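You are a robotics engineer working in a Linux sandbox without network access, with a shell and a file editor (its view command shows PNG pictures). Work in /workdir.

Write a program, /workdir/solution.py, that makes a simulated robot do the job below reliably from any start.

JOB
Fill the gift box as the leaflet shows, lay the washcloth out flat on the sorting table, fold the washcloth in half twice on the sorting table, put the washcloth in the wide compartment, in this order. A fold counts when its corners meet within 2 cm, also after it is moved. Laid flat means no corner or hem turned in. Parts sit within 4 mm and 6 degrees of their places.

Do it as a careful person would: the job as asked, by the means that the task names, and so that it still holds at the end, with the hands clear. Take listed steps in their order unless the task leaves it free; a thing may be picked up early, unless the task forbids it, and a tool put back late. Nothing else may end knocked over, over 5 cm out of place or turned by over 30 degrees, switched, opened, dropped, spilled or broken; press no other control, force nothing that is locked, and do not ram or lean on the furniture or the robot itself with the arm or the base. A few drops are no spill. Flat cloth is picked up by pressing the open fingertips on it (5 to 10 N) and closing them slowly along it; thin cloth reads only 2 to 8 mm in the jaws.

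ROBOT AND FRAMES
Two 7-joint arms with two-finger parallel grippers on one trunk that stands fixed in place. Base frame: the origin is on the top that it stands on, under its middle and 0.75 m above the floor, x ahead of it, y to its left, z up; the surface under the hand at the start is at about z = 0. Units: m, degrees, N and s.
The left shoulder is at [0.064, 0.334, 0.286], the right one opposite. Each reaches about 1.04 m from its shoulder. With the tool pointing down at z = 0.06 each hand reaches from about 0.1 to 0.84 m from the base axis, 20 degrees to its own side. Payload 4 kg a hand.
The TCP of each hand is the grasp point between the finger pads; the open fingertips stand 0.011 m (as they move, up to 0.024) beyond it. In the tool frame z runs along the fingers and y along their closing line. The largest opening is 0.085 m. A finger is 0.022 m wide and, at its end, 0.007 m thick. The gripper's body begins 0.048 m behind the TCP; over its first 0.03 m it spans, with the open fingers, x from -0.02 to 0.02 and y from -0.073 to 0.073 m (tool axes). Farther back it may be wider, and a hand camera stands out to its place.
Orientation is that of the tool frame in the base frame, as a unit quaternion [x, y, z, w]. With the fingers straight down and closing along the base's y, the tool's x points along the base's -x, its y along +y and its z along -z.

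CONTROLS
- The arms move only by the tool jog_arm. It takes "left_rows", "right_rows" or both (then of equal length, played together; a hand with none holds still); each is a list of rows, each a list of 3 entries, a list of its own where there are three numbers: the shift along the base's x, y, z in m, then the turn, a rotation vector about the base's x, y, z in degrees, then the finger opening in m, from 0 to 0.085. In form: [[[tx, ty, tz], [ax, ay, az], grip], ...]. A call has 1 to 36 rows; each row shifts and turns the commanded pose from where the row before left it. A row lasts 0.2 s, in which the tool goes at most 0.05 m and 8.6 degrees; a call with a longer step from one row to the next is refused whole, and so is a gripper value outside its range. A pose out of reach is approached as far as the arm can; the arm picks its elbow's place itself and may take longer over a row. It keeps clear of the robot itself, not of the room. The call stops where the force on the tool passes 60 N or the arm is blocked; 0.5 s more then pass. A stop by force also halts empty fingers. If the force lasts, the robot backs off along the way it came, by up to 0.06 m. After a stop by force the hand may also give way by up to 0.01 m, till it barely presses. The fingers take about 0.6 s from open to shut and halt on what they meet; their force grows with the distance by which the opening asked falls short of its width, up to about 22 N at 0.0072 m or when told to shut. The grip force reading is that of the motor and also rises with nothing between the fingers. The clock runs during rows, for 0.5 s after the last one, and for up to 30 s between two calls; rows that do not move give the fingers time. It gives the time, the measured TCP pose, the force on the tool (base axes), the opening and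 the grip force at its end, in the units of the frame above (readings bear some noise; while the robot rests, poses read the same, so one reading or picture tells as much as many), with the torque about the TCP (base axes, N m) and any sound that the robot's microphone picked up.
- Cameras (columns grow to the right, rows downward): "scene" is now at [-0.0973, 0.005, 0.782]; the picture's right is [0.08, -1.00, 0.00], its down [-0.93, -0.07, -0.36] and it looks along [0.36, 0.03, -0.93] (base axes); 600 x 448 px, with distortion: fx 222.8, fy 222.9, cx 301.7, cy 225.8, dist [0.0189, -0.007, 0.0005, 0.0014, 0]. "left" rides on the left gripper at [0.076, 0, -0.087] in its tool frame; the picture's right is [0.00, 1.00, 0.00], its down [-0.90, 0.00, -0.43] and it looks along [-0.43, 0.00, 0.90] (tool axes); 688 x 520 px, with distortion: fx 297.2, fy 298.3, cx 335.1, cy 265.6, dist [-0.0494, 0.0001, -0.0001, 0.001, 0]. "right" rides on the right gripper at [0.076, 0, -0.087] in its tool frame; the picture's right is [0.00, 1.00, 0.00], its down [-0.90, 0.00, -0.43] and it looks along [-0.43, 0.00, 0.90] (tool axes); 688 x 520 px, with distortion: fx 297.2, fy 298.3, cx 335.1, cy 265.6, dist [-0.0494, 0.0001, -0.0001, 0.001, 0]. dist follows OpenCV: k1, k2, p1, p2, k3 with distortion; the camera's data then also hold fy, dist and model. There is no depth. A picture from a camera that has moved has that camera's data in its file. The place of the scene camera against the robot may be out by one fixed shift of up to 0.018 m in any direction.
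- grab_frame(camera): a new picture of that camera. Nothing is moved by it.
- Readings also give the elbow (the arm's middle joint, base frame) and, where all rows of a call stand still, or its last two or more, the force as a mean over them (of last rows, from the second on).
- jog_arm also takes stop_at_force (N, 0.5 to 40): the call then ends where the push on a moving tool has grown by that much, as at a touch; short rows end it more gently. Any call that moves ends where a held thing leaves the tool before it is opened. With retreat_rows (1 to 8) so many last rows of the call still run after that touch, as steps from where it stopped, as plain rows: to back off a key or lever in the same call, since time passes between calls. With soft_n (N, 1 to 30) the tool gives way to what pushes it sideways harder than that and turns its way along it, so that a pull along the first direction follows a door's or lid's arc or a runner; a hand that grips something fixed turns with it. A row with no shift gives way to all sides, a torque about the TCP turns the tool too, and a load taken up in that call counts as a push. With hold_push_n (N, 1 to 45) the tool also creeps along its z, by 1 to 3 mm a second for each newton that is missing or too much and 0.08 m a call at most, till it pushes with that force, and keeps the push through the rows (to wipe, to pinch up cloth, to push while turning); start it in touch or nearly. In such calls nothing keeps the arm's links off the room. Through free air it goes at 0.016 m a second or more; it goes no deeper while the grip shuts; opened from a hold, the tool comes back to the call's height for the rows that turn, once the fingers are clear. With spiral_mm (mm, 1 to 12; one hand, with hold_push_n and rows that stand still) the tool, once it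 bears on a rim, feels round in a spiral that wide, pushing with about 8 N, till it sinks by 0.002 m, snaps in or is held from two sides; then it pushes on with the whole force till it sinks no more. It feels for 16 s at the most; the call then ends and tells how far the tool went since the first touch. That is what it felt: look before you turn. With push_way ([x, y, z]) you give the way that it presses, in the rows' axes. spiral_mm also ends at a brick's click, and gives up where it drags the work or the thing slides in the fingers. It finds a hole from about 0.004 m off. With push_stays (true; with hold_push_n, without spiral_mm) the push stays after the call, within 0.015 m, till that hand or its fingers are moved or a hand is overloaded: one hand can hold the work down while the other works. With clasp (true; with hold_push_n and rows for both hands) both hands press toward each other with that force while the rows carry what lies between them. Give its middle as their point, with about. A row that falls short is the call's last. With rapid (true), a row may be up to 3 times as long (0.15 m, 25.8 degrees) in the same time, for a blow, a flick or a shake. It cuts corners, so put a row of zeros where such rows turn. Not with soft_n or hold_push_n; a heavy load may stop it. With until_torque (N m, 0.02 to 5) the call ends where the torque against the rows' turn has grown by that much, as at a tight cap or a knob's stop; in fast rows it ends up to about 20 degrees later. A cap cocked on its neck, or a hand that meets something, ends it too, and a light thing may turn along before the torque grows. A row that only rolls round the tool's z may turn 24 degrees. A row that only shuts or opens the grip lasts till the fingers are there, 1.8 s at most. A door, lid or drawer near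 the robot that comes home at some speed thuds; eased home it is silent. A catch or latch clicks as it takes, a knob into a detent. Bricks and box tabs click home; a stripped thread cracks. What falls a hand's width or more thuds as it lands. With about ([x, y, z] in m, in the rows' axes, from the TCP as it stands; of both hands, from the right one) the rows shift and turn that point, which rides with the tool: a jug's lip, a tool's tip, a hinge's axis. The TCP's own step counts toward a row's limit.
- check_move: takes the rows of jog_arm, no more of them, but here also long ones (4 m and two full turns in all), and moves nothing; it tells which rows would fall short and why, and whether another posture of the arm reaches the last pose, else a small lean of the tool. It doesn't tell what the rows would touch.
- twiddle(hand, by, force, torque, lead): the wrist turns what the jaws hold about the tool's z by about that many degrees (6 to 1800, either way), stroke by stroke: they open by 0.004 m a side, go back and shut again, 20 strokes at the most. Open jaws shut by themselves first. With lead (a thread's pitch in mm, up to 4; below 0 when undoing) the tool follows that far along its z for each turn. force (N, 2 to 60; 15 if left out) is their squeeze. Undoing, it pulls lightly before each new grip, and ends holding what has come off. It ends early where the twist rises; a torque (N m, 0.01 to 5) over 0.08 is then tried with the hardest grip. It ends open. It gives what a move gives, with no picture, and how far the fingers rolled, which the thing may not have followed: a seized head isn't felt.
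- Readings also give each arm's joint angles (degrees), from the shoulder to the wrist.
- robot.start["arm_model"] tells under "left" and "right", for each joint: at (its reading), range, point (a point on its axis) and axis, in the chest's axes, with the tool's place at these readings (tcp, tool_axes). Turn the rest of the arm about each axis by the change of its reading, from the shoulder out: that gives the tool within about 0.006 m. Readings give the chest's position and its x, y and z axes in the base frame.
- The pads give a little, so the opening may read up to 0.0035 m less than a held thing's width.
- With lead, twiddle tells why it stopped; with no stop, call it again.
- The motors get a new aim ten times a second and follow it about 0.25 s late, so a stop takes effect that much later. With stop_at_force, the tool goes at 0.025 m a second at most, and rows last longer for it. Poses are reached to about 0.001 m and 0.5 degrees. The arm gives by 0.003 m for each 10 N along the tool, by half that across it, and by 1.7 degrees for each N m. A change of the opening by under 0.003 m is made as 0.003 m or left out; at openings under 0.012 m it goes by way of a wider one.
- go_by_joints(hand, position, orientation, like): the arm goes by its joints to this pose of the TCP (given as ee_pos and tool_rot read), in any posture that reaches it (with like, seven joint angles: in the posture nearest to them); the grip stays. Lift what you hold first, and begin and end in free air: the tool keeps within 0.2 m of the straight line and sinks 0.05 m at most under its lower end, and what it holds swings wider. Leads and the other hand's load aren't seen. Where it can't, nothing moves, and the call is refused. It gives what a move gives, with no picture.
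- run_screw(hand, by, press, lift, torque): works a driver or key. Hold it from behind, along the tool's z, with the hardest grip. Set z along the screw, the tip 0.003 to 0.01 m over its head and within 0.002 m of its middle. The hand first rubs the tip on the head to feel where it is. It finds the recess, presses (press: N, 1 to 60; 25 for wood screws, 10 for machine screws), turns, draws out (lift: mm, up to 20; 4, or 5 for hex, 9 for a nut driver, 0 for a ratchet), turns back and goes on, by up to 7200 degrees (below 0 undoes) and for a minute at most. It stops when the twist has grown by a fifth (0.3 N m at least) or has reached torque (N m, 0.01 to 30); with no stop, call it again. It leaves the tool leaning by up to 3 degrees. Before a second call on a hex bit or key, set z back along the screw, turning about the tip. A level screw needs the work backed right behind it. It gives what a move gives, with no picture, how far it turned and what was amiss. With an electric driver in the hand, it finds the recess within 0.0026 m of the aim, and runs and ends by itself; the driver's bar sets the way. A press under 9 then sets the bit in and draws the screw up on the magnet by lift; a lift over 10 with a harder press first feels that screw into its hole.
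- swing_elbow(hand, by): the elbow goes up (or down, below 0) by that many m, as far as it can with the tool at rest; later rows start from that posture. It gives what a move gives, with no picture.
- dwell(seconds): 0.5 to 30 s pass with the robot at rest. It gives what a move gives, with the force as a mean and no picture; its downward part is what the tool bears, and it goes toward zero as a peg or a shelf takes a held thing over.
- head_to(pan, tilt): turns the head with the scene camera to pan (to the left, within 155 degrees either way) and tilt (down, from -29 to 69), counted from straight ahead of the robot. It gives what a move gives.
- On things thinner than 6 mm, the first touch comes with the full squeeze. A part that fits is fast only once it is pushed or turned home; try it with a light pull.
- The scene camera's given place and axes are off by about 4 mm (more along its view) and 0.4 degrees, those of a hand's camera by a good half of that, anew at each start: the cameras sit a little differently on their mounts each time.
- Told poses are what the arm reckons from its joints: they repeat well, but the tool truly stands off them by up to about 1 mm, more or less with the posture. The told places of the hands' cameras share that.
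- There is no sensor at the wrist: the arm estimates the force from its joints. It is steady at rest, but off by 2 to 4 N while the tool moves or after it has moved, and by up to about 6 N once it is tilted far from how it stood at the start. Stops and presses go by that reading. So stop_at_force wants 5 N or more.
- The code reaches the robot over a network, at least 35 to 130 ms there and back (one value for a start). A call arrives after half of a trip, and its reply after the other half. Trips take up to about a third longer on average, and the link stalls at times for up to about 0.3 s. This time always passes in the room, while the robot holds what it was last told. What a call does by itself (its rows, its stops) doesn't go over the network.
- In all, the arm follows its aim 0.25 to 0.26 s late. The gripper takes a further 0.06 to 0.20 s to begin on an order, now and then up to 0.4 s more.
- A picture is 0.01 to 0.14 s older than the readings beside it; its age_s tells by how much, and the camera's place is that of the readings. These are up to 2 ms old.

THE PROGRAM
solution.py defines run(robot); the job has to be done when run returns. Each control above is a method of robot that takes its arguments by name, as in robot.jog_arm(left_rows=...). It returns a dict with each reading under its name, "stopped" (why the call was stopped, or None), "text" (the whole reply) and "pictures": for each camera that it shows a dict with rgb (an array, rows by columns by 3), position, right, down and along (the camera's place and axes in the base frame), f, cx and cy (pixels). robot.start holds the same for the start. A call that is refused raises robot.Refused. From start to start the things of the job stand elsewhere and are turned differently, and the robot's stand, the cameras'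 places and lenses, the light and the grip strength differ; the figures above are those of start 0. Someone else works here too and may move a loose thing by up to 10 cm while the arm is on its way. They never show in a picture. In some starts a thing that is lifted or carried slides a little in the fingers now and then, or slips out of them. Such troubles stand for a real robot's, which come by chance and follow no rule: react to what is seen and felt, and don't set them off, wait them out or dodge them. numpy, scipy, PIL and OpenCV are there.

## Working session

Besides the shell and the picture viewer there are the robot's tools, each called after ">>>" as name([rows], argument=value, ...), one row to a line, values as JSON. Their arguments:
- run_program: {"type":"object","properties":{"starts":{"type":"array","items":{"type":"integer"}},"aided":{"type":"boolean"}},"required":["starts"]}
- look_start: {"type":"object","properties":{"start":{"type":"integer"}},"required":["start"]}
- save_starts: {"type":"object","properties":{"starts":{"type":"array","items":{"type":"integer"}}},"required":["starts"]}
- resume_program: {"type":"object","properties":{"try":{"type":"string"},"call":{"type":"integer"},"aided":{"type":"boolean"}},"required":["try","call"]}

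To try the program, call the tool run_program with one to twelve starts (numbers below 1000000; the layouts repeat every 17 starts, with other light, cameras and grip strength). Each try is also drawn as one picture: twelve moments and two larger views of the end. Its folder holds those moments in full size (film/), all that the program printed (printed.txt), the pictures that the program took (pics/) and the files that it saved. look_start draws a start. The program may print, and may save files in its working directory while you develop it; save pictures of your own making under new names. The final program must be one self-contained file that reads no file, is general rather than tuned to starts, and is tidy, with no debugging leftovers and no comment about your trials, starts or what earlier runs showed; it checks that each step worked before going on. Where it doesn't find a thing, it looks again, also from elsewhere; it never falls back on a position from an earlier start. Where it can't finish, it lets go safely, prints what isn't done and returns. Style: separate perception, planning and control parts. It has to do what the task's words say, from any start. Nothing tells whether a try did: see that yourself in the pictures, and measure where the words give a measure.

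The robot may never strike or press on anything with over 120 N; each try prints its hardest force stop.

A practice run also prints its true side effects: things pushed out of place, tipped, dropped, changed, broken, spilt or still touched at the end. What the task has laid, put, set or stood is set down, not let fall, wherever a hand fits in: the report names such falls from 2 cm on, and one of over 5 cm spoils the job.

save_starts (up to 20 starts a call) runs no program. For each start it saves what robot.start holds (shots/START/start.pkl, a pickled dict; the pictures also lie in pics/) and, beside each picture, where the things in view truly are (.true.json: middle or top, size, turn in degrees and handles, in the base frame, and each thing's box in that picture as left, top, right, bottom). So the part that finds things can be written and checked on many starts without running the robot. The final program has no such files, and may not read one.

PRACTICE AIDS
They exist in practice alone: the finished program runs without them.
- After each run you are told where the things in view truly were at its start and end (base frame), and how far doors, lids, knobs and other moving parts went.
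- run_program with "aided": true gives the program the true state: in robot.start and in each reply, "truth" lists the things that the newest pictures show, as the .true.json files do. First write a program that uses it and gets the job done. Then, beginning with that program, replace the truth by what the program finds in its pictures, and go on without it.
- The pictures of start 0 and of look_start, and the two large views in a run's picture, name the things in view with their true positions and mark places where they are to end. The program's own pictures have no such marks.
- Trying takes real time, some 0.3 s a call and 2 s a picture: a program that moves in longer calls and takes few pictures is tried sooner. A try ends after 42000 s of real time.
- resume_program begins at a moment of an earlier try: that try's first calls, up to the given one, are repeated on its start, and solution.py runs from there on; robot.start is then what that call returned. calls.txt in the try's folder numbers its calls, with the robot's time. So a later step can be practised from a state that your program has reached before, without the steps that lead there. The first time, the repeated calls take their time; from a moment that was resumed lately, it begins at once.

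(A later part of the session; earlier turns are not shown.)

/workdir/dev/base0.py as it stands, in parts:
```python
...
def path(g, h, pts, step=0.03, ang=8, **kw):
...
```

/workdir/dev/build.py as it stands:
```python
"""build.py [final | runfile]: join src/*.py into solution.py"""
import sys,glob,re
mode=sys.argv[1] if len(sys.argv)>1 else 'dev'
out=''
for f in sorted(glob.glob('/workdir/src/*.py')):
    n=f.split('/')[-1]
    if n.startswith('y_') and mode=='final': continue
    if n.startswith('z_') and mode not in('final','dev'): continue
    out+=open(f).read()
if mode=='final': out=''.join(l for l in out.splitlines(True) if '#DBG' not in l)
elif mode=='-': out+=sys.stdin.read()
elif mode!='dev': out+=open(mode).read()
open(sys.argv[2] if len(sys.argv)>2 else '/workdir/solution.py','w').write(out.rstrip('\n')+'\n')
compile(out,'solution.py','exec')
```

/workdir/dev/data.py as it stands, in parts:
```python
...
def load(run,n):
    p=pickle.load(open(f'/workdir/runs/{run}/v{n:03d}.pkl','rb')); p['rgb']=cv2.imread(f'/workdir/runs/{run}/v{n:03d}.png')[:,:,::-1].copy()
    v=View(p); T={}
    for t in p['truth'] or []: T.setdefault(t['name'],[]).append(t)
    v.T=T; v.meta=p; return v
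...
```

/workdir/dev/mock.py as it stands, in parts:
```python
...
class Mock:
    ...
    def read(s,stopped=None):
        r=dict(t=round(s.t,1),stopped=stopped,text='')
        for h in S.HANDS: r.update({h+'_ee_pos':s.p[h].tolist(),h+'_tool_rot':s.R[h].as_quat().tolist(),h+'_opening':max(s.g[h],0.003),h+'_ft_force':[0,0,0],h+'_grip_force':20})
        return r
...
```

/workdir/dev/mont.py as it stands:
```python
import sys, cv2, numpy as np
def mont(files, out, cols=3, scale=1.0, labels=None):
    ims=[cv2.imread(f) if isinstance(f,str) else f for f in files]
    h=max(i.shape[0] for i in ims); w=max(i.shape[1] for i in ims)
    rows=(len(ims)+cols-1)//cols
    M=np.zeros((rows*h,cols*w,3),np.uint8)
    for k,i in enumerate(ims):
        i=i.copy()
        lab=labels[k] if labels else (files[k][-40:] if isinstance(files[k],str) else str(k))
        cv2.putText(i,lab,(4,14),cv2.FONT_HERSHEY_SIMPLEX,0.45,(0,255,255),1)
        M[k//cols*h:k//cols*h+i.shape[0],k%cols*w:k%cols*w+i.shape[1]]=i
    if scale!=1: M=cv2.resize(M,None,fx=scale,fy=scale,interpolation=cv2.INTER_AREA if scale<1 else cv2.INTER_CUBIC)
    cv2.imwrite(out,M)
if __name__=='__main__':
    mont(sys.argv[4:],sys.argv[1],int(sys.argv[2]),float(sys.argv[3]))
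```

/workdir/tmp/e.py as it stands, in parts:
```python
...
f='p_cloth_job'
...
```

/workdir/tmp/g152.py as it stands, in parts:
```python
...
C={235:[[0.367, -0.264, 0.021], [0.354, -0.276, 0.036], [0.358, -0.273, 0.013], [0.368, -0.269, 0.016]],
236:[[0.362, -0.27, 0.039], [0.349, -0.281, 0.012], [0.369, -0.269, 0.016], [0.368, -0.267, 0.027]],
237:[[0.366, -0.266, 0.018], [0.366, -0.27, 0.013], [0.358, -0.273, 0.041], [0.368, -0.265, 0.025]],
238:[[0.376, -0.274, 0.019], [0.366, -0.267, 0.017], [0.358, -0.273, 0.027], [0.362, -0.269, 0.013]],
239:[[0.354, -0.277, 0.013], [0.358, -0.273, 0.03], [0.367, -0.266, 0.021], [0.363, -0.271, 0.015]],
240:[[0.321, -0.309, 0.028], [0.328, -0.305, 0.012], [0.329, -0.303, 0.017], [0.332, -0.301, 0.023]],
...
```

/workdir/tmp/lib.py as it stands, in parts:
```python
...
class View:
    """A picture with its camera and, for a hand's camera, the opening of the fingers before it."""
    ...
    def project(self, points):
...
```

>>> run_program(starts=[242,241,240,156,235,236], aided=true)

```text
start 242: the program ran to its end; ended at 83 s after 49 calls; force stops 0; side effects: none; picture: runs/158_start242/film.png
truly, at the start (base frame, m): long strip middle [0.495, -0.481, 0.028], turned -45.0 degrees; short strip middle [0.424, -0.551, 0.028], turned -45.0 degrees; short strip middle [0.46, -0.516, 0.028], turned -45.0 degrees; pink jar middle [0.383, -0.597, 0.04], turned -7.0 degrees; yellow jar middle [0.382, -0.704, 0.04], turned -57.0 degrees; green jar middle [0.33, -0.544, 0.04], turned -32.0 degrees; purple jar middle [0.255, -0.609, 0.04], turned -39.0 degrees; orange jar middle [0.436, -0.65, 0.04], turned 18.0 degrees; blue jar middle [0.329, -0.651, 0.04], turned -82.0 degrees; washcloth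 middle [0.009, -0.158, 0.021], its own corners [[0.045, -0.189, 0.003], [-0.006, -0.085, 0.007], [-0.056, -0.184, 0.033], [0.035, -0.26, 0.003]], 28% lying open; sorting table top [0.292, -0.189, 0.0], turned -45.0 degrees; wide compartment top [0.295, -0.381, 0.01], turned -45.0 degrees; gift leaflet middle [0.394, -0.052, 0.133], turned -59.0 degrees; teal t-shirt middle [0.536, -0.788, 0.037], its own corners (two of the hem, then the upper outer ends) [[0.592, -0.845, 0.002], [0.532, -0.801, 0.001], [0.567, -0.688, 0.001], [0.515, -0.885, 0.001]], the middle of its top edge [0.486, -0.72, 0.005], 19% lying open; gift board middle [0.336, -0.498, 0.01], turned -45.0 degrees; gift box middle [0.257, -0.419, 0.031], turned -45.0 degrees
truly, at the end (base frame, m): long strip middle [0.196, -0.483, 0.03], turned -45.0 degrees; short strip middle [0.424, -0.551, 0.028], turned -45.0 degrees; short strip middle [0.46, -0.516, 0.028], turned -45.0 degrees; pink jar middle [0.383, -0.597, 0.04], turned -7.0 degrees; yellow jar middle [0.382, -0.704, 0.04], turned -57.0 degrees; green jar middle [0.33, -0.544, 0.04], turned -32.0 degrees; purple jar middle [0.255, -0.609, 0.04], turned -39.0 degrees; orange jar middle [0.436, -0.65, 0.04], turned 18.0 degrees; blue jar middle [0.329, -0.651, 0.04], turned -82.0 degrees; washcloth middle [0.009, -0.158, 0.021], its own corners [[0.045, -0.189, 0.003], [-0.006, -0.085, 0.007], [-0.056, -0.184, 0.033], [0.035, -0.26, 0.003]], 28% lying open; sorting table top [0.292, -0.189, 0.0], turned -45.0 degrees; wide compartment top [0.295, -0.383, 0.01], turned -45.0 degrees; gift box middle [0.257, -0.421, 0.031], turned -45.0 degrees; gift board middle [0.336, -0.498, 0.01], turned -45.0 degrees; gift leaflet middle [0.394, -0.052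, 0.133], turned -59.0 degrees

start 241: the program ran to its end; ended at 84 s after 49 calls; force stops 0; side effects: none; picture: runs/158_start241/film.png
truly, at the start (base frame, m): long strip middle [0.495, -0.481, 0.028], turned -45.0 degrees; short strip middle [0.424, -0.551, 0.028], turned -45.0 degrees; short strip middle [0.46, -0.516, 0.028], turned -45.0 degrees; pink jar middle [0.383, -0.597, 0.04], turned -7.0 degrees; yellow jar middle [0.367, -0.757, 0.038], turned -60.0 degrees; green jar middle [0.33, -0.544, 0.04], turned -32.0 degrees; purple jar middle [0.276, -0.598, 0.04], turned -107.0 degrees; orange jar middle [0.436, -0.65, 0.04], turned 18.0 degrees; blue jar middle [0.329, -0.651, 0.04], turned -82.0 degrees; washcloth middle [-0.035, -0.178, 0.021], its own corners [[0.001, -0.212, 0.003], [-0.044, -0.108, 0.005], [-0.097, -0.195, 0.03], [-0.029, -0.287, 0.003]], 28% lying open; sorting table top [0.292, -0.189, 0.0], turned -45.0 degrees; wide compartment top [0.295, -0.381, 0.01], turned -45.0 degrees; gift leaflet middle [0.433, -0.083, 0.133], turned -54.0 degrees; gift board middle [0.336, -0.498, 0.01], turned -45.0 degrees; gift box middle [0.257, -0.419, 0.031], turned -45.0 degrees
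truly, at the end (base frame, m): long strip middle [0.196, -0.483, 0.03], turned -45.0 degrees; short strip middle [0.424, -0.551, 0.028], turned -45.0 degrees; short strip middle [0.46, -0.516, 0.028], turned -45.0 degrees; pink jar middle [0.383, -0.597, 0.04], turned -7.0 degrees; green jar middle [0.33, -0.544, 0.04], turned -32.0 degrees; purple jar middle [0.276, -0.598, 0.04], turned -107.0 degrees; orange jar middle [0.436, -0.65, 0.04], turned 18.0 degrees; washcloth middle [-0.035, -0.178, 0.021], its own corners [[0.001, -0.212, 0.003], [-0.044, -0.108, 0.005], [-0.097, -0.195, 0.03], [-0.029, -0.287, 0.003]], 28% lying open; sorting table top [0.292, -0.189, 0.0], turned -45.0 degrees; wide compartment top [0.295, -0.382, 0.01], turned -45.0 degrees; gift box middle [0.257, -0.42, 0.031], turned -45.0 degrees; gift board middle [0.336, -0.498, 0.01], turned -45.0 degrees; gift leaflet middle [0.433, -0.083, 0.133], turned -54.0 degrees

start 240: the program ran to its end; ended at 81 s after 49 calls; force stops 0; side effects: none; picture: runs/158_start240/film.png
truly, at the start (base frame, m): long strip middle [0.531, -0.516, 0.028], turned -45.0 degrees; short strip middle [0.46, -0.587, 0.028], turned -45.0 degrees; short strip middle [0.495, -0.551, 0.028], turned -45.0 degrees; pink jar middle [0.418, -0.633, 0.04], turned -7.0 degrees; yellow jar middle [0.42, -0.769, 0.04], turned -88.0 degrees; green jar middle [0.365, -0.58, 0.04], turned -32.0 degrees; purple jar middle [0.311, -0.633, 0.04], turned -107.0 degrees; orange jar middle [0.475, -0.717, 0.04], turned 19.0 degrees; blue jar middle [0.364, -0.686, 0.04], turned -82.0 degrees; washcloth middle [0.06, -0.143, 0.022], its own corners [[0.095, -0.177, 0.003], [0.057, -0.065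, 0.007], [0.008, -0.168, 0.035], [0.061, -0.25, 0.003]], 28% lying open; sorting table top [0.327, -0.224, 0.0], turned -45.0 degrees; wide compartment top [0.33, -0.417, 0.01], turned -45.0 degrees; gift leaflet middle [0.392, -0.066, 0.133], turned -60.0 degrees; gift box middle [0.292, -0.455, 0.031], turned -45.0 degrees; gift board middle [0.371, -0.534, 0.01], turned -45.0 degrees
truly, at the end (base frame, m): long strip middle [0.23, -0.517, 0.03], turned -45.0 degrees; short strip middle [0.46, -0.587, 0.028], turned -45.0 degrees; short strip middle [0.495, -0.551, 0.028], turned -45.0 degrees; pink jar middle [0.418, -0.633, 0.04], turned -7.0 degrees; yellow jar middle [0.42, -0.769, 0.04], turned -88.0 degrees; green jar middle [0.365, -0.58, 0.04], turned -32.0 degrees; purple jar middle [0.311, -0.633, 0.04], turned -107.0 degrees; orange jar middle [0.475, -0.717, 0.04], turned 19.0 degrees; blue jar middle [0.364, -0.686, 0.04], turned -82.0 degrees; washcloth middle [0.06, -0.143, 0.022], its own corners [[0.095, -0.177, 0.003], [0.057, -0.065, 0.007], [0.008, -0.168, 0.035], [0.061, -0.25, 0.003]], 28% lying open; sorting table top [0.327, -0.224, 0.0], turned -45.0 degrees; wide compartment top [0.33, -0.417, 0.01], turned -45.0 degrees; gift box middle [0.292, -0.454, 0.031], turned -45.0 degrees; gift board middle [0.371, -0.534, 0.01], turned -45.0 degrees; gift leaflet middle [0.392, -0.066, 0.133], turned -60.0 degrees

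start 156: the program ran to its end; ended at 86 s after 49 calls; force stops 0; side effects: none; picture: runs/158_start156/film.png
truly, at the start (base frame, m): long strip middle [0.495, -0.481, 0.028], turned -45.0 degrees; short strip middle [0.424, -0.551, 0.028], turned -45.0 degrees; short strip middle [0.46, -0.516, 0.028], turned -45.0 degrees; pink jar middle [0.383, -0.597, 0.04], turned -7.0 degrees; yellow jar middle [0.367, -0.757, 0.038], turned -60.0 degrees; green jar middle [0.33, -0.544, 0.04], turned -32.0 degrees; purple jar middle [0.276, -0.598, 0.04], turned -107.0 degrees; orange jar middle [0.436, -0.65, 0.04], turned 18.0 degrees; blue jar middle [0.329, -0.651, 0.04], turned -82.0 degrees; washcloth middle [-0.035, -0.178, 0.021], its own corners [[0.001, -0.212, 0.003], [-0.044, -0.108, 0.005], [-0.097, -0.195, 0.03], [-0.029, -0.287, 0.003]], 28% lying open; sorting table top [0.292, -0.189, 0.0], turned -45.0 degrees; wide compartment top [0.295, -0.381, 0.01], turned -45.0 degrees; gift leaflet middle [0.433, -0.083, 0.133], turned -54.0 degrees; teal t-shirt middle [0.536, -0.788, 0.037], its own corners (two of the hem, then the upper outer ends) [[0.592, -0.845, 0.002], [0.532, -0.801, 0.001], [0.567, -0.688, 0.001], [0.515, -0.885, 0.001]], the middle of its top edge [0.486, -0.72, 0.005], 19% lying open; gift board middle [0.336, -0.498, 0.01], turned -45.0 degrees; gift box middle [0.257, -0.419, 0.031], turned -45.0 degrees
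truly, at the end (base frame, m): long strip middle [0.196, -0.481, 0.03], turned -45.0 degrees; short strip middle [0.424, -0.551, 0.028], turned -45.0 degrees; short strip middle [0.46, -0.516, 0.028], turned -45.0 degrees; pink jar middle [0.383, -0.597, 0.04], turned -7.0 degrees; yellow jar middle [0.367, -0.757, 0.038], turned -60.0 degrees; green jar middle [0.33, -0.544, 0.04], turned -32.0 degrees; purple jar middle [0.276, -0.598, 0.04], turned -107.0 degrees; orange jar middle [0.436, -0.65, 0.04], turned 18.0 degrees; blue jar middle [0.329, -0.651, 0.04], turned -82.0 degrees; washcloth middle [-0.035, -0.178, 0.021], its own corners [[0.001, -0.212, 0.003], [-0.044, -0.108, 0.005], [-0.097, -0.195, 0.03], [-0.029, -0.287, 0.003]], 28% lying open; sorting table top [0.292, -0.189, 0.0], turned -45.0 degrees; wide compartment top [0.295, -0.381, 0.01], turned -45.0 degrees; gift box middle [0.258, -0.419, 0.031], turned -45.0 degrees; gift board middle [0.336, -0.498, 0.01], turned -45.0 degrees; gift leaflet middle [0.433, -0.083, 0.133], turned -54.0 degrees

start 235: the program ran to its end; ended at 84 s after 49 calls; force stops 0; side effects: none; picture: runs/158_start235/film.png
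truly, at the start (base frame, m): long strip middle [0.566, -0.481, 0.028], turned -45.0 degrees; short strip middle [0.495, -0.551, 0.028], turned -45.0 degrees; short strip middle [0.531, -0.516, 0.028], turned -45.0 degrees; pink jar middle [0.443, -0.591, 0.04], turned -44.0 degrees; yellow jar middle [0.465, -0.754, 0.037], turned -105.0 degrees; green jar middle [0.388, -0.539, 0.04], turned 53.0 degrees; purple jar middle [0.347, -0.598, 0.04], turned -107.0 degrees; orange jar middle [0.507, -0.65, 0.04], turned 18.0 degrees; blue jar middle [0.4, -0.651, 0.04], turned -82.0 degrees; washcloth middle [0.119, -0.148, 0.022], its own corners [[0.148, -0.187, 0.003], [0.133, -0.07, 0.007], [0.044, -0.151, 0.035], [0.115, -0.256, 0.003]], 30% lying open; sorting table top [0.362, -0.189, 0.0], turned -45.0 degrees; wide compartment top [0.365, -0.381, 0.01], turned -45.0 degrees; gift leaflet middle [0.446, -0.11, 0.133], turned -56.0 degrees; gift board middle [0.407, -0.498, 0.01], turned -45.0 degrees; teal t-shirt middle [0.607, -0.788, 0.037], its own corners (two of the hem, then the upper outer ends) [[0.662, -0.845, 0.002], [0.603, -0.801, 0.001], [0.638, -0.688, 0.001], [0.586, -0.885, 0.001]], the middle of its top edge [0.557, -0.72, 0.005], 19% lying open; gift box middle [0.328, -0.419, 0.031], turned -45.0 degrees
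truly, at the end (base frame, m): long strip middle [0.265, -0.48, 0.03], turned -45.0 degrees; short strip middle [0.495, -0.551, 0.028], turned -45.0 degrees; short strip middle [0.531, -0.516, 0.028], turned -45.0 degrees; pink jar middle [0.443, -0.591, 0.04], turned -44.0 degrees; yellow jar middle [0.465, -0.754, 0.037], turned -105.0 degrees; green jar middle [0.388, -0.539, 0.04], turned 53.0 degrees; purple jar middle [0.347, -0.598, 0.04], turned -107.0 degrees; orange jar middle [0.507, -0.65, 0.04], turned 18.0 degrees; blue jar middle [0.4, -0.651, 0.04], turned -82.0 degrees; washcloth middle [0.119, -0.148, 0.022], its own corners [[0.148, -0.187, 0.003], [0.133, -0.07, 0.007], [0.044, -0.151, 0.035], [0.115, -0.256, 0.003]], 30% lying open; sorting table top [0.362, -0.189, 0.0], turned -45.0 degrees; wide compartment top [0.365, -0.381, 0.01], turned -45.0 degrees; gift box middle [0.327, -0.418, 0.031], turned -45.0 degrees; gift board middle [0.407, -0.498, 0.01], turned -45.0 degrees; gift leaflet middle [0.446, -0.11, 0.133], turned -56.0 degrees

start 236: the program ran to its end; ended at 89 s after 53 calls; force stops 0; side effects: none; picture: runs/158_start236/film.png
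truly, at the start (base frame, m): long strip middle [0.566, -0.481, 0.028], turned -45.0 degrees; short strip middle [0.495, -0.552, 0.028], turned -45.0 degrees; short strip middle [0.53, -0.516, 0.028], turned -45.0 degrees; pink jar middle [0.453, -0.598, 0.04], turned -7.0 degrees; yellow jar middle [0.467, -0.726, 0.04], turned 151.0 degrees; green jar middle [0.4, -0.544, 0.04], turned -32.0 degrees; purple jar middle [0.346, -0.598, 0.04], turned -107.0 degrees; orange jar middle [0.506, -0.651, 0.04], turned 18.0 degrees; blue jar middle [0.4, -0.651, 0.04], turned -82.0 degrees; washcloth middle [0.074, -0.16, 0.022], its own corners [[0.108, -0.196, 0.003], [0.073, -0.082, 0.006], [0.002, -0.173, 0.032], [0.076, -0.266, 0.003]], 29% lying open; sorting table top [0.362, -0.189, 0.0], turned -45.0 degrees; wide compartment top [0.365, -0.381, 0.01], turned -45.0 degrees; gift leaflet middle [0.462, -0.073, 0.133], turned -45.0 degrees; gift board middle [0.407, -0.499, 0.01], turned -45.0 degrees; gift box middle [0.327, -0.419, 0.031], turned -45.0 degrees; teal t-shirt middle [0.606, -0.788, 0.037], its own corners (two of the hem, then the upper outer ends) [[0.662, -0.845, 0.002], [0.602, -0.801, 0.001], [0.638, -0.688, 0.001], [0.586, -0.885, 0.001]], the middle of its top edge [0.556, -0.72, 0.005], 19% lying open
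truly, at the end (base frame, m): long strip middle [0.266, -0.482, 0.03], turned -45.0 degrees; short strip middle [0.495, -0.551, 0.028], turned -45.0 degrees; short strip middle [0.53, -0.516, 0.028], turned -45.0 degrees; yellow jar middle [0.468, -0.726, 0.04], turned 151.0 degrees; green jar middle [0.4, -0.544, 0.04], turned -32.0 degrees; purple jar middle [0.347, -0.598, 0.04], turned -107.0 degrees; orange jar middle [0.506, -0.65, 0.04], turned 18.0 degrees; blue jar middle [0.4, -0.651, 0.04], turned -82.0 degrees; washcloth middle [0.074, -0.16, 0.022], its own corners [[0.108, -0.196, 0.003], [0.073, -0.082, 0.006], [0.002, -0.173, 0.032], [0.076, -0.266, 0.003]], 29% lying open; sorting table top [0.362, -0.189, 0.0], turned -45.0 degrees; wide compartment top [0.366, -0.382, 0.01], turned -45.0 degrees; gift box middle [0.328, -0.42, 0.031], turned -45.0 degrees; gift board middle [0.407, -0.498, 0.01], turned -45.0 degrees; gift leaflet middle [0.462, -0.073, 0.133], turned -45.0 degrees
```

```bash
cd /workdir; for d in runs/158_*; do echo == $d; grep -E "@ |DONE|Failed|jog" $d/log.txt | cut -c1-150; done
```

```text
== runs/158_start156
[10]    @ slide 0.0004 -1.9
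[12]    @ False [  0.7 -87.   72. ] 18.0 1 box [0.478, -0.115, 0.031] tip [  0.2 -87.6  70. ] Fz -0.7
[13]    @ False [  0.7 -87.   72. ] 0.0 0 box [0.479, -0.115, 0.031] tip [  0.2 -87.   70. ] Fz 0.0
[14]    @ False [ -0.  -87.7  31. ] 0.0 0 box [0.479, -0.114, 0.031] tip [  0.2 -88.   29.2] Fz -0.5
[15] STRIPS DONE 85.3
== runs/158_start235
[10]    @ slide 0.0024 2.5
[12]    @ False [ -1.4 -87.7  71. ] 18.0 0 box [0.528, -0.064, 0.031] tip [ -0.7 -87.2  67.3] Fz 1.0
[13]    @ False [ -0.7 -87.   71. ] 1.0 0 box [0.528, -0.065, 0.031] tip [ -0.1 -86.6  67.7] Fz 0.7
[14]    @ False [ -0.  -87.7  31. ] 0.0 0 box [0.527, -0.064, 0.031] tip [  0.5 -87.4  26.9] Fz 2.1
[15] STRIPS DONE 82.6
== runs/158_start236
[12]    @ slide 0.0028 -0.6
[14]    @ False [  0.7 -87.   71. ] 18.0 0 box [0.528, -0.065, 0.031] tip [ -0.1 -87.5  65.6] Fz -0.3
[15]    @ False [ -0.  -87.7  72. ] 0.0 0 box [0.529, -0.065, 0.031] tip [ -0.9 -87.6  65.9] Fz -0.1
[16]    @ False [ -0.  -87.7  31. ] 0.0 0 box [0.529, -0.065, 0.031] tip [ -1.  -87.5  25. ] Fz -0.4
[17] STRIPS DONE 87.9
== runs/158_start240
[10]    @ slide 0.0001 1.8
[12]    @ False [ -2.1 -88.4  73. ] 18.0 0 box [0.528, -0.115, 0.031] tip [ -1.7 -88.4  68.2] Fz 0.1
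[13]    @ False [  0.  -89.1  73. ] 1.0 1 box [0.528, -0.115, 0.031] tip [ -0.7 -89.2  67.9] Fz 1.4
[14]    @ False [  0.  -87.7  32. ] 0.0 0 box [0.528, -0.115, 0.031] tip [  0.1 -88.3  26.7] Fz 0.7
[15] STRIPS DONE 80.5
== runs/158_start241
[10]    @ slide 0.0031 -1.5
[12]    @ False [  1.4 -87.7  71. ] 18.0 0 box [0.478, -0.115, 0.031] tip [  1.  -88.2  68.3] Fz 0.0
[13]    @ False [  1.4 -87.7  71. ] 0.0 0 box [0.479, -0.115, 0.031] tip [  0.2 -87.6  68.6] Fz -0.5
[14]    @ False [  1.4 -87.7  30. ] 0.0 0 box [0.479, -0.115, 0.031] tip [  0.5 -87.2  27.6] Fz -1.2
[15] STRIPS DONE 83.1
== runs/158_start242
[10]    @ slide 0.0016 2.6
[12]    @ False [  0.7 -88.4  72. ] 18.0 0 box [0.478, -0.115, 0.031] tip [ -0.6 -88.7  68.1] Fz 0.5
[13]    @ False [  0.7 -88.4  72. ] 0.0 0 box [0.478, -0.115, 0.031] tip [ -0.8 -88.5  68.1] Fz 0.0
[14]    @ False [  0.7 -87.   31. ] 0.0 0 box [0.479, -0.116, 0.031] tip [ -0.8 -87.2  27.2] Fz 2.1
[15] STRIPS DONE 81.7
```

```bash
cd /workdir && python3 dev/build.py final && cp solution.py tmp/final_D.py && cat src/p_cloth_job.py
```

```text
# ======================================================================================
# The job: the washcloth
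# ======================================================================================

class ClothWork(Worker):

    def check_held(self, *hands):
        if not all(map(self.arms.grips_something, hands)):
            raise Failed("the cloth slipped out of the fingers")

    def survey(self, hand, target, height=0.38, z=0.004, yaws=(45, 225, 135, 90, 180, 270)):
        """The cloth's whole outline, looked for at `target` first and then elsewhere."""
        for attempt in range(4):
            pose = plan_view(self.room, hand, at_height(target, 0), height, yaws)
            outline = find_cloth(self.look_from(hand, pose), self.room, z)
            log_outline(self.arms, hand, outline) #DBG
            if outline is not None and (outline.whole or attempt > 1):
                return outline
            if outline is None:
                outline = find_cloth(self.arms.look("scene"), self.room)
            if outline is not None:
                target = outline.centre
            height, yaws = height + 0.03, yaws[1:] + yaws[:1]
        raise Failed("the washcloth is not in sight")

    def gets_at(self, hand, pinch):
        return self.arms.can_follow({hand: [pinch.pose(pinch.opening, z) for z in (0.1, 0.0)]})

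    def pinch(self, hand, pinch, corner=True, z=0.004):
        """Take the rim; a last look from close above corrects the aim at a corner."""
        above = pinch.pose(pinch.opening, pinch.height + 0.053)
        outline = find_cloth(self.look_from(hand, above), self.room, z)
        log_outline(self.arms, hand, outline) #DBG
        if outline is None or min(span(p, pinch.point) for p in outline.points) > 0.02:
            raise Failed("the cloth is no longer where it was seen")
        seen = outline.corner_near(pinch.point, 0.015) if corner else None
        return self.gather(hand, replace(pinch, point=seen.point) if seen else pinch)

    def gather(self, hand, pinch):
        """Press the open fingers on the cloth and close them along it."""
        arms = self.arms
        for slant in (0, 6):
            pinch = replace(pinch, lean=pinch.lean + unit(pinch.inward) * slant)
            arms.go(hand, pinch.pose(pinch.opening, pinch.height))
            if not arms.probe({hand: pinch.pose(pinch.opening, -0.008)}):
                raise Failed("the fingers did not meet the table")
            z = arms.pose(hand).tip[2] #DBG
            openings = [*np.linspace(pinch.opening, 0.38 * pinch.opening, 4), 0.0, 0.0]
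            arms.press(hand, [pinch.pose(opening) for opening in openings], force=8.0)
            print("  pinched", hand, "z %.4f" % z, "op", arms.opening(hand), "gf", arms.reading[hand + "_grip_force"], "lean", np.round(pinch.lean), true_gap(arms.pose(hand).tip)) #DBG
            if arms.grips_something(hand):
                return pinch
            arms.go(hand, arms.pose(hand).raised(0.015))
        raise Failed("the fingers did not catch the cloth")

    def let_go(self, *hands, opening=0.025):
        """Open the hands where they are and lift them off."""
        poses = {hand: self.arms.pose(hand).opened(opening) for hand in hands}
        with suppress(Stopped):
            self.arms.move({hand: [pose, pose, pose.raised(max(0.0, 0.1 - pose.p[2]))]
                            for hand, pose in poses.items()})

    def give_up_hold(self):
        """Lower what the hands still hold onto the table, as far as they can, and let go."""
        paths = {}
        for hand in filter(self.arms.grips_something, HANDS):
            pose = self.arms.pose(hand)
            tip = self.spread.at(SIDE[hand] * 0.085, 0.03, 0.04)
            low = plan_pose(self.room, hand, tip, pose.yaw, grips=(0.025,))
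            if low is not None and pose.p[2] > 0.08:
                low = low.opened(0.0)
                paths[hand] = [low.raised(pose.p[2] - low.p[2]), low]
        with suppress(Stopped):
            if paths:
                self.arms.move(paths, step=0.03)
        for hand in HANDS:
            self.let_go(hand)

    def first_pinch(self, outline, tried):
        """A pinch for the left hand at the most corner-like place of a crumpled cloth."""
        def promise(corner):
            return (min(corner.flaw, 2.5) - 15 * span(corner.point, outline.centre)
                    + 3 * sum(span(corner.point, point) < 0.02 for point in tried))

        places = [(corner.point, corner.inward) for corner in sorted(outline.corners, key=promise)]
        for index in range(0, len(outline.points), 15):
            middle, way = outline.line(index, -0.015, 0.015)
            places.append((middle, bearing(way) + 90))
        for point, inward in places:
            pinch = plan_pinch(self.room, "left", point, inward, lambda pinch: 0 < pinch.yaw < 200)
            if pinch and self.gets_at("left", pinch):
                tried.append(point)
                return pinch
        raise Failed("the cloth lies where no hand gets at it")

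    def outline_at(self, hand, target, height, yaws):
        pose = plan_view(self.room, hand, at_height(target, 0), height, yaws)
        outline = find_cloth(self.look_from(hand, pose), self.room)
        log_outline(self.arms, hand, outline) #DBG
        if outline is None or not outline.corners:
            raise Failed("no corner of the cloth is in sight")
        return outline

    def trail(self, pinch):
        """Hang the cloth from the left hand and draw it out; returns its outline and far end."""
        arms, way = self.arms, self.lane[1]
        self.park("right")
        self.pinch("left", pinch)
        poses = plan_trail(self.room, self.lane)
        start = arms.pose("left")
        lift = start.blend(poses[0], 0.4)
        arms.go("left", start.raised(0.04), lift.raised(0.3 - lift.p[2]), poses[0], step=0.035)
        arms.wait(0.6)
        arms.go("left", *poses[1:], step=0.03)
        self.check_held("left")
        held = arms.pose("left").tip
        outline = self.outline_at("right", held + unit(way) * 0.28, 0.25, [way + 90, way + 270])
        end = max(outline.corners, key=lambda corner: span(corner.point, held) - 0.01 * corner.flaw)
        print(" trail length %.3f" % span(end.point, held), "held", true_gap(held), "end", true_gap(end.point), "flaw %.1f" % end.flaw) #DBG
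        return outline, end

    def take_corner_and_flank(self, pinch):
        """End with a corner in the left hand and the rim near the opposite one in the right.

        What hangs lowest is always a corner, and from a corner the cloth trails longest.
        """
        for attempt in range(5):
            outline, end = self.trail(pinch)
            held = self.arms.pose("left").tip
            if span(end.point, held) > (0.3 if attempt else 0.33):
                for pinch in plan_flank_pinches(self.room, outline, end, held):
                    if self.gets_at("right", pinch):
                        return self.pinch("right", pinch, corner=False)
            self.park("right")
            self.let_go("left")
            pinch = plan_pinch(self.room, "left", end.point, end.inward,
                               lambda pinch: 0 < pinch.yaw < 200)
            if pinch is None:
                break
        raise Failed("no corner came free")

    def draw_out_hem(self, pinch):
        """Get both ends of a hem into the hands; returns the yaws that may leave it untwisted."""
        arms, spread = self.arms, self.spread
        pinch = self.take_corner_and_flank(pinch)
        paths = plan_drape(self.room, spread, max(pinch.yaw + spread.yaw - self.lane[1], 65))
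        self.lift({hand: paths[hand][:2] for hand in HANDS})
        arms.move({hand: paths[hand][2:] for hand in HANDS}, step=0.025)
        self.let_go("right")
        self.check_held("left")
        held = arms.pose("left").tip
        outline = self.outline_at("right", spread.at(0.015, 0.05), 0.22, [spread.yaw + 180])
        for corner in sorted(outline.corners, key=lambda corner: 0.015 * corner.flaw
                             - spread.to_local(corner.point)[1]):
            length = span(corner.point, held)
            print("   apex", ab(corner.point), "len %.3f ang %.0f flaw %.1f" % (length, corner.angle, corner.flaw), true_gap(corner.point)) #DBG
            if corner.flaw < 2 and 0.18 < length < CLOTH_SIDE + 0.01 and spread.to_local(corner.point)[1] > 0:
                plan = plan_hem_pinch(self.room, "right", corner, held, spread)
                if plan:
                    self.pinch("right", plan[0])
                    return [{"left": spread.yaw + turn, "right": plan[1]} for turn in (0, 180)]
        raise Failed("no side corner landed in the open")

    def take_free_hem(self, outline):
        """Take both ends of a hem that lies open on the leaflet's side, if there is one."""
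        for right, left in free_hems(outline):
            if abs(wrap(bearing(right.point - left.point) - self.spread.yaw)) > 50:
                continue
            plans = {"left": plan_hem_pinch(self.room, "left", left, right.point, self.spread),
                     "right": plan_hem_pinch(self.room, "right", right, left.point, self.spread)}
            if all(plans.values()):
                for hand, (pinch, _) in plans.items():
                    self.pinch(hand, pinch)
                squares = {hand: square for hand, (_, square) in plans.items()}
                slack = plan_stretch(self.spread, squares, SLACK_HEM)
                self.lift({hand: [pose] for hand, pose in slack.items()})
                return squares, span(left.point, right.point) - CLOTH_SIDE + HEM_IN_HAND
        return None

    def lift(self, paths):
        """Raise the cloth in both hands onto `paths` without pulling it taut on the way."""
        ways = {}
        for hand, path in paths.items():
            part_way = self.arms.pose(hand).blend(path[0], 0.3)
            ways[hand] = [part_way.raised(0.15 - part_way.p[2])] + path
        self.arms.carry(ways, step=0.03)
        self.check_held(*HANDS)

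    def feel_hem(self, choices):
        """The yaws at which the hem is longest, as a twist shortens it, and its length."""
        arms, felt = self.arms, []

        def slack(squares):
            return {hand: [pose] for hand, pose in plan_stretch(self.spread, squares, SLACK_HEM).items()}

        self.lift(slack(choices[0]))
        for squares in choices:
            arms.move(slack(squares))
            met = arms.probe(plan_stretch(self.spread, squares, HEM_IN_HAND + 0.008), 6.0, step=0.0015)
            self.check_held(*HANDS)
            felt.append((arms.tips_apart() - 0.004 * len(felt), squares))
            print(" felt %.4f" % arms.tips_apart(), squares, met) #DBG
            arms.move(slack(squares))
            if not met:
                break
        length, squares = max(felt, key=lambda pair: pair[0])
        if length < HEM_IN_HAND - 0.03:
            raise Failed("the hands do not hold the ends of one hem")
        arms.move(slack(squares))
        return squares, length

    def lay_flat(self, squares, length):
        paths = plan_lay(self.room, self.spread, squares, min(length - 0.005, HEM_IN_HAND))
        self.arms.carry({hand: paths[hand][:2] for hand in HANDS}, step=0.025)
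        self.arms.wait(0.6)
        self.arms.move({hand: paths[hand][2:] for hand in HANDS}, step=0.022)
        self.check_held(*HANDS)
        self.let_go(*HANDS)

    def make_room(self):
        self.park("right")
        self.find_leaflet()
        poses = plan_nudge(self.room)
        if poses:
            self.travel("left", poses[0])
            self.arms.go("left", poses[1], poses[1].blend(poses[0], 0.4).raised(0.03), step=0.012)
            self.find_leaflet()
        self.lane, self.spread = plan_lane(self.room), plan_spread(self.room)
        self.strip = plan_strip(self.room, self.spread)
        print("lane", ab(self.lane[0]), self.lane[1], "spread", ab(self.spread.origin), self.spread.yaw + 45) #DBG

    def flatten(self):
        """Returns the flat cloth's frame and the pinches at its far corners."""
        tried, relaid, shifted = [], False, False
        for _ in range(30):
            try:
                self.park("right")
                outline = self.survey("left", self.spread.origin)
                print("survey t", self.arms.reading["t"], "area %.2f" % (outline.area / CLOTH_SIDE ** 2), "flat", flat_corners(outline) is not None, true_cloth()) #DBG
                if self.room.over_box(outline.centre):
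                    self.fetch(outline)
                    continue
                flat = flat_corners(outline) is not None
                plan = flat and plan_far_pinches(self.room, outline, self.spread.yaw)
                if plan:
                    return plan
                shifted = flat and not shifted
                if shifted:
                    self.slide(plan_shift(self.room, outline, self.spread))
                    continue
                hem = None if relaid else self.take_free_hem(outline)
                relaid = hem is not None
                self.lay_flat(*(hem or self.feel_hem(self.draw_out_hem(self.first_pinch(outline, tried)))))
            except Failed as trouble:
                print("Flattening starts over:", trouble)
                self.give_up_hold()
        raise Failed("the washcloth did not come to lie flat")

    def corner_below(self, cameras, expected, within, flaw, z=0.004):
        """The outline and its corner near `expected`, seen by a hand that holds the cloth up."""
        for camera in cameras:
            outline = find_cloth(self.arms.look(camera), self.room, z)
            log_outline(self.arms, camera, outline) #DBG
            corner = outline and outline.corner_near(expected, within, flaw)
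            if corner:
                print("   lower", camera, ab(corner.point - expected), true_gap(corner.point)) #DBG
                return outline, corner
        raise Failed("the corner to fold onto is not in sight")

    def approach(self, landings):
        self.arms.move({hand: landing.approach(self.room, hand) for hand, landing in landings.items()},
                       step=0.02)
        self.check_held(*landings)

    def release(self, landings):
        paths = {hand: landing.release(self.room, hand) for hand, landing in landings.items()}
        print("   land", {h: (ab(p[0].tip), np.round(ab(p[0].lean)[:2]).tolist()) for h, p in paths.items()}) #DBG
        self.arms.move({hand: path[:1] for hand, path in paths.items()}, step=0.012)
        with suppress(Stopped):
            self.arms.move({hand: path[1:] for hand, path in paths.items()})

    def fold_first(self, cloth, plans):
        """Both hands take the far hem, draw the cloth away from the robot and fold it toward it."""
        note_order(cloth) #DBG
        strip = self.strip
        for hand, (pinch, _) in plans.items():
            self.pinch(hand, pinch)
        squares = {hand: square for hand, (_, square) in plans.items()}
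        self.arms.move(plan_draw_back(self.room, cloth, strip, squares), step=0.02)
        self.check_held(*HANDS)
        lower = {hand: self.corner_below((hand, OTHER[hand]), strip.at(side * CLOTH_SIDE / 2, 0),
                                         0.06, 2)[1].point for hand, side in SIDE.items()}
        self.approach(first_fold_landings(lower, strip))
        for hand in HANDS:
            with suppress(Failed):
                lower[hand] = self.corner_below((hand,), lower[hand], 0.02, 1)[1].point
        self.release(first_fold_landings(lower, strip))

    def slide(self, poses):
        """Shift the cloth over the table under the left hand's open fingers."""
        self.travel("left", poses[0].raised(0.03))
        if not self.arms.probe({"left": poses[0].raised(-0.005)}):
            raise Failed("the fingers did not meet the table")
        self.arms.press("left", poses, force=6.0)
        self.let_go("left", opening=poses[0].grip)

    def fold_second(self):
        """The left hand takes the end near the box, draws the cloth on and folds it back."""
        for _ in range(3):
            outline = self.check_fold(self.strip.at(0, 0.065), ONE_FOLD, (0.286, 0.145))
            strip, far = far_end(outline, self.strip.yaw)
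            plan = plan_second_fold(self.room, far, strip.yaw)
            if plan:
                break
            self.slide(plan_slide(self.room, strip, far))
        else:
            raise Failed("the cloth stays too near the box")
        self.pinch("left", plan[0], corner=False)
        self.arms.go("left", *plan[1], step=0.02)
        self.check_held("left")
        outline, corner = self.corner_below(("left",), strip.at(-0.036, CLOTH_SIDE / 4), 0.05, 2, ONE_FOLD)
        landings = {"left": second_fold_landing(outline.along(corner, END_FROM_FOLD + 0.0025), strip.yaw)}
        self.approach(landings)
        self.release(landings)

    def check_fold(self, target, z, most):
        """The folded cloth's outline. Corners that miss each other make it longer or wider."""
        self.park("right")
        outline = self.survey("left", target, 0.26, z)
        _, sides = cloth_frame(outline, self.strip.yaw)
        print("  FOLD rect", np.round(sides, 4), "area %.4f" % outline.area, gaps()) #DBG
        if (sides > most).any() or outline.area < 0.73 * np.prod(most):
            raise Failed("the corners do not meet")
        return outline

    def check_corners(self, hand, outline, yaw, z, most):
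        """Look straight down on the pad's corners and on the end of each of its folds."""
        middle, sides = cloth_frame(outline, yaw)
        pad, views = middle.moved((*(-sides / 2), z)), []
        yaws = [yaw + turn for turn in (180, 90, 270)]
        for u, v in ((-0.005, 0.012), (sides[0], 0.03), (0.035, sides[1])):
            views.append(self.look_at(hand, pad.at(u, v), 0.165, yaws))
            yaws = [self.arms.pose(hand).yaw]
        gap = corner_gap(views, pad, sides, self.room.over_box(middle.origin))
        C = pad.to_local(true_corners())[DBG.get("order") or [0, 1, 2, 3]] * 1e3; pickle.dump((pad.origin, pad.yaw, sides, C, hand), open("g%03d.pkl" % DBG["n"], "wb")) #DBG
        print("  GAP", hand, "%.0f true %.0f" % (gap * 1e3, np.linalg.norm((C[:, None] - C)[..., :2], axis=2).max()), (DBG["gap"] * 1e3).round(1), "u", C[:, 0].round(), "v", C[:, 1].round()) #DBG
        if gap > most:
            raise Failed("the corners do not meet")

    def view_compartment(self):
        box = self.room.box
        yaws = [box.yaw + turn for turn in (90, 180, 270)]
        view = self.look_at("right", box.at(0, WIDE_MIDDLE), 0.25, yaws)
        self.follow_box(view)
        return view

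    def pad_in_box(self):
        """The pad's outline in the wide compartment; one that is not square has come apart."""
        box = self.room.box
        outline = find_cloth(self.view_compartment(), self.room, BOX_FLOOR + 0.014)
        log_outline(self.arms, "right", outline) #DBG
        if outline is None or not self.room.over_box(outline.centre):
            raise Failed("the cloth is not in the wide compartment")
        sides = cloth_frame(outline, box.yaw)[1]
        print("  INBOX", gaps(), np.round(self.room.box.to_local(true_corners()).mean(0), 3).tolist(), np.round(corner_stack(outline, self.room.box), 3), np.round(sides, 3), "area %.4f" % outline.area) #DBG
        if sides.min() < 0.122 or sides.max() > 0.163:
            raise Failed("the folds have come apart")
        return outline

    def stow(self, outline):
        arms = self.arms
        self.park("left")
        self.view_compartment()
        pinch, poses, release = plan_stow(self.room, *cloth_frame(outline, self.strip.yaw + 90))
        self.pinch("right", pinch, corner=False, z=TWO_FOLDS)
        arms.go("right", *poses[:3], step=0.02)
        self.check_held("right")
        arms.go("right", *poses[3:-4], step=0.02)
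        arms.go("right", *poses[-4:], step=0.012)
        self.check_held("right")
        arms.go("right", *release)

    def tuck(self):
        """The walls bring the corners together again that have drawn apart on the way."""
        stack = corner_stack(self.pad_in_box(), self.room.box)
        (above, down, home, off), pat = plan_tuck(self.room, stack)
        self.travel("right", above)
        self.arms.go("right", down, step=0.012)
        self.arms.go("right", home, home, step=0.006)
        self.arms.go("right", off, step=0.012)
        self.arms.go("right", pat[0], *pat, step=0.012)

    def fetch(self, outline):
        """Take a cloth that has not come to lie as it should out of the box again."""
        pinch, poses = plan_fetch(self.room, outline.centre, self.spread)
        self.park("left")
        self.travel("right", pinch.pose(pinch.opening, 0.1))
        self.gather("right", pinch)
        self.arms.go("right", *poses, step=0.03)
        self.let_go("right")

    def pack(self):
        """The first rounds keep a reserve for what the pictures cannot tell of the corners' gap."""
        self.make_room()
        for gap in (0.0175, 0.018, 0.019, 0.02, 0.02, 0.02, 0.02, 0.02):
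            cloth, plans = self.flatten()
            try:
                self.fold_first(cloth, plans)
                self.fold_second()
                outline = self.check_fold(self.strip.at(0.035, 0.065), TWO_FOLDS, (0.15, 0.145))
                self.check_corners("left", outline, self.strip.yaw, TWO_FOLDS, gap + 0.001)
                self.stow(outline)
                self.tuck()
                return self.check_corners("right", self.pad_in_box(), self.room.box.yaw - 90,
                                          BOX_FLOOR + TWO_FOLDS - 0.002, gap)
            except Failed as trouble:
                print("Folding starts over:", trouble)
                self.give_up_hold()
        raise Failed("the washcloth is not folded and packed")
```

```bash
cd /workdir && sed -n '/^def corner_stack/,$p' src/h_cloth_seen.py; sed -n '/^def plan_stow/,$p' src/k_cloth_plan.py; sed -n '/^class Landing/,/^def plan_slide/p' src/k_cloth_plan.py | head -120
```

```text
def corner_stack(outline, box):
    """Where the four corners of the pad lie in the box: away from the divider, toward the robot."""
    local = box.to_local(outline.points)[:, :2] * (1, -1)
    near = np.linalg.norm(local - local[local.sum(1).argmin()], axis=1) < 0.035
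    return (local[near].min(0) + (0.009, 0.005)) * (1, -1)


def pad_border(view, frame):
    """How far along the u of `frame` the pad reaches, and how far its top layer does."""
    grid = Grid(frame, (-0.032, 0.022), (-0.01, 0.01), 0.0005)
    points = grid.points(0.0)
    beyond = view.sample(view.magenta, points) < PINK
    light = view.sample(view.log_rgb[..., 0], points)
    shaded = np.maximum.accumulate(ndimage.maximum_filter1d(light, 11, axis=1), axis=1) - light > 0.3
    DBG["border"] = light #DBG
    return [np.median(np.where(past.any(1), grid.u[past.argmax(1)], grid.u[-1]))
            for past in (beyond, beyond | shaded)]


def corner_gap(views, pad, sides, boxed):
    """How far the pad's four corners lie apart, by views from above them and above each fold's end.

    The u of `pad` runs from the corners to the second fold, its v to the first. Layers that
    meet in a fold share the cloth's side, so the folds tell where the hidden corners are:
    against the box's wall, a fold that stands out has drawn an inner corner back twice as far.
    """
    u, v = sides
    layers, top = (-reach for reach in pad_border(views[0], pad.moved((0, 0.024, 0), 180)))
    flank = -pad_border(views[0], pad.moved((0.028, 0, 0), -90))[0]
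    second = u + pad_border(views[1], pad.moved((u, 0.03, 0)))[0]
    first = v + pad_border(views[2], pad.moved((0.035, v, 0), 90))[0]
    bottom = 2 * (second - PAD_SIDE) - top
    DBG["gap"] = np.array([layers, top, bottom, second, flank, first]) #DBG
    overhang = max(0.0, first - flank - PAD_SIDE + boxed * PAD_SQUEEZE)
    stagger = max(top, bottom) - min(layers, bottom)
    return max(math.hypot(stagger, 1.2 * overhang), boxed * math.hypot(stagger / 2, 2 * overhang))


def free_hems(outline):
    """Pairs of crisp corners, in anticlockwise order, with a whole straight hem between them."""
    crisp = [corner for corner in outline.corners if corner.flaw < 1]
    pairs = []
    for a, b in zip(crisp, crisp[1:] + crisp[:1]):
        length = span(a.point, b.point)
        along_rim = (b.index - a.index) % len(outline.points) * outline.SPACING
        if abs(length - CLOTH_SIDE) < 0.025 and along_rim < 1.12 * length:
            pairs.append((a, b))
    return pairs


def plan_stow(room, pad, sides):
    """The pinch that takes all four layers at the first fold, toward which the u of `pad` points,
    and the poses that lift the pad, draw it taut over the box's rim and let go of it."""
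    box, turn = room.box, wrap(room.box.yaw - pad.yaw)

    def way(pinch, aside):
        start, lean, v = pinch.pose(0.0).tip, unit(box.yaw) * -12, WIDE_MIDDLE + aside - 0.005
        marks = [(start + UP * z, pinch.yaw, pinch.lean) for z in (0.05, 0.11, 0.17)]
        marks += [(box.at(u, v, z), pinch.yaw + turn, lean) for u, z in OVER_THE_RIM]
        poses = [plan_pose(room, "right", *mark, margin=-1) for mark in marks]
        return poses if all(poses) else None

    for aside in (0.025, 0.035, 0.01):
        pinch = plan_pinch(room, "right", pad.at(sides[0] / 2, aside), pad.yaw + 180,
                           lambda pinch: way(pinch, aside), 12, (0,), depth=0.039, opening=0.053, height=0.05)
        if pinch:
            poses = way(pinch, aside)
            end = poses[-1]
            undo = Pinch(end.tip + unit(box.yaw) * pinch.depth, box.yaw + 180, end.yaw, end.lean, pinch.depth)
            release = [undo.pose(opening, end.tip[2] + 0.1 * opening) for opening in (0.02, 0.028, 0.028)]
            return pinch, poses, release + [release[-1].raised(0.03), release[-1].raised(0.09)]
    raise Failed("the folded cloth is out of reach")


def plan_tuck(room, stack):
    """Poses that press on the pad and slide its corners, now at `stack`, into the box's corner,
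    and poses that then pat them down."""
    def at(corner, inset, z, grip):
        tip = box.at(corner[0] + inset[0], corner[1] - inset[1], BOX_FLOOR + z)
        return wound("right", Pose.from_tip(tip, box.yaw + 180, lean, grip))

    box, home = room.box, (BOX_HALF - BOX_WALL + 0.001) * (-1, 1)
    for size in range(0, 13, 2):
        lean = unit(box.yaw + 180) * size
        if in_reach("right", at(home, (0.028, 0.05), 0.011, 0.03)):
            break
    slide = [(stack, 0.06), (stack, 0.013), (home, 0.013), (home, 0.045)]
    return ([at(corner, (0.047, 0.05), z, 0.03) for corner, z in slide],
            [at(home, (0.028, 0.026), z, 0.0) for z in (0.055, 0.011, 0.03, 0.09)])


def plan_fetch(room, point, spread):
    """Poses that gather up the cloth at `point` in the wide compartment and carry it to the table."""
    box = room.box
    u, v, _ = np.clip(box.to_local(point), (-0.025, WIDE_MIDDLE - 0.04, 0), (0.025, WIDE_MIDDLE + 0.04, 0))
    pinch = Pinch(box.at(u + 0.03, v), box.yaw + 180, box.yaw + 90, np.zeros(3), 0.06, 0.06, 0.06)
    marks = [box.at(u, v, 0.32), spread.at(0.03, 0.03, 0.32), spread.at(0.0, 0.03, 0.05)]
    return pinch, plan_way(room, "right", [(tip, box.yaw + 135) for tip in marks])


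class Landing:
    """Where a held rim is to be set down: the pinch to undo there, and the way it comes from."""
    pinch: Pinch
    z: float
    back: float

    def beside(self, room, hand, marks):
        tip = self.pinch.pose(0.0, self.z).tip
        return plan_way(room, hand, [(tip + unit(self.back) * along + UP * above, self.pinch.yaw)
                                     for along, above in marks], most=25)

    def approach(self, room, hand):
        return self.beside(room, hand, ((0.05, 0.065), (0.012, 0.03), (0.004, 0.015)))

    def release(self, room, hand):
        """Down, open and away; the inner finger stays put meanwhile, so that it drags nothing."""
        openings = (0.0, 0.012, 0.022, 0.03, 0.03)
        clear = plan_pose(room, hand, self.pinch.pose(0.0, self.z).tip, self.pinch.yaw,
                          grips=(0.0, openings[-1]), margin=0.004, most=25)
        if clear is None:
            raise Failed("no room to set the fold down")
        poses = [replace(self.pinch, lean=clear.lean).pose(opening, self.z) for opening in openings]
        away = self.beside(room, hand, ((0.03, 0.08),))[0].opened(openings[-1])
        return poses + [poses[-1].raised(0.02), away]


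def first_fold_landings(lower, strip):
    """Both far corners go onto the near ones in `lower`, a little toward the second fold's end.

    The layer that ends up inside the second fold takes a shorter way round than the outer one.
    A cloth that has swung off `strip` is held deeper by one hand, which shifts its corners.
    """
    hem = Frame(at_height((lower["left"] + lower["right"]) / 2, 0),
                bearing(lower["right"] - lower["left"]))
    swing = np.clip(strip.to_local(hem.origin)[0], -0.03, 0.03)
    ahead, skew = 0.011 + 0.2 * swing, 0.25 * swing - 0.004
    return {hand: Landing(Pinch(hem.at(side * (CLOTH_SIDE / 2 + 0.004) - ahead, 0.001 - skew * side),
                                hem.yaw + 90 + 45 * side, hem.yaw + 180 + 45 * side, np.zeros(3)),
                          0.02, hem.yaw + 75) for hand, side in SIDE.items()}


def second_fold_landing(point, yaw):
    return Landing(Pinch(at_height(point, 0), yaw, yaw + 90, np.zeros(3), 0.037), 0.026, yaw)


def end_pinch(point, yaw, lean=10):
    """The pinch that takes both layers at the end of a cloth folded once along `yaw`."""
    return Pinch(point, yaw + 180, yaw + 90, unit(yaw + 180) * lean, 0.034, 0.045)


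def plan_second_fold(room, point, yaw):
    """The pinch at the end near the box, and the poses that draw the cloth on and turn it back;
    None if the box is in the hand's way."""
    for lean in (10, 7):
        pinch = end_pinch(point, yaw, lean)
        if room.clearance(pinch.pose(pinch.opening, 0.003)) > 0.002:
            marks = [(at_height(point + unit(yaw) * along, z), pinch.yaw)
                     for along, z in ((-0.031, 0.05), (0.009, 0.135), (-0.046, 0.125))]
            return pinch, plan_way(room, "left", marks, pinch.lean)
    return None


def plan_slide(room, strip, point):
```

```bash
cd /workdir && cat > tmp/v152.py <<'EOF'
exec(open('/workdir/dev/data.py').read())
exec(open('tmp/g152.py').read().split('S=.5')[0])
import json
def pic(f):
    p=json.load(open(f[:-4]+'.json')); p['rgb']=cv2.imread(f)[:,:,::-1].copy(); return p
rows=[]
for s in (236,244,239):
    fs=sorted(glob.glob('runs/152_start%d/pics/*.png'%s),key=lambda f:int(os.path.basename(f).split('_')[0]))
    row=[]
    for k in (-10,-5,-4,-3,-1):
        v=View(pic(fs[k])); c=np.array(C[s]); m=v.project(c.mean(0)) if k>-8 else np.array([335,178.])
        im=cv2.getRectSubPix(v.rgb[:,:,::-1].copy(),(130,110),tuple(m.tolist())); im=cv2.resize(im,None,fx=2.2,fy=2.2,interpolation=cv2.INTER_CUBIC); im=cv2.convertScaleAbs(im,alpha=140/np.median(im.max(2)))
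        if k>-5:
            for q,col in zip(v.project(c[np.argsort(c[:,2])]),((255,0,0),(0,255,0),(0,255,255),(0,0,255))): cv2.circle(im,tuple(((q-m+[65,55])*2.2).astype(int).tolist()),2,col,-1)
        row.append(im)
    rows.append(np.hstack(row))
cv2.imwrite('tmp/a.png',np.vstack(rows))
EOF
python3 tmp/v152.py
```

```text
(no output)
```

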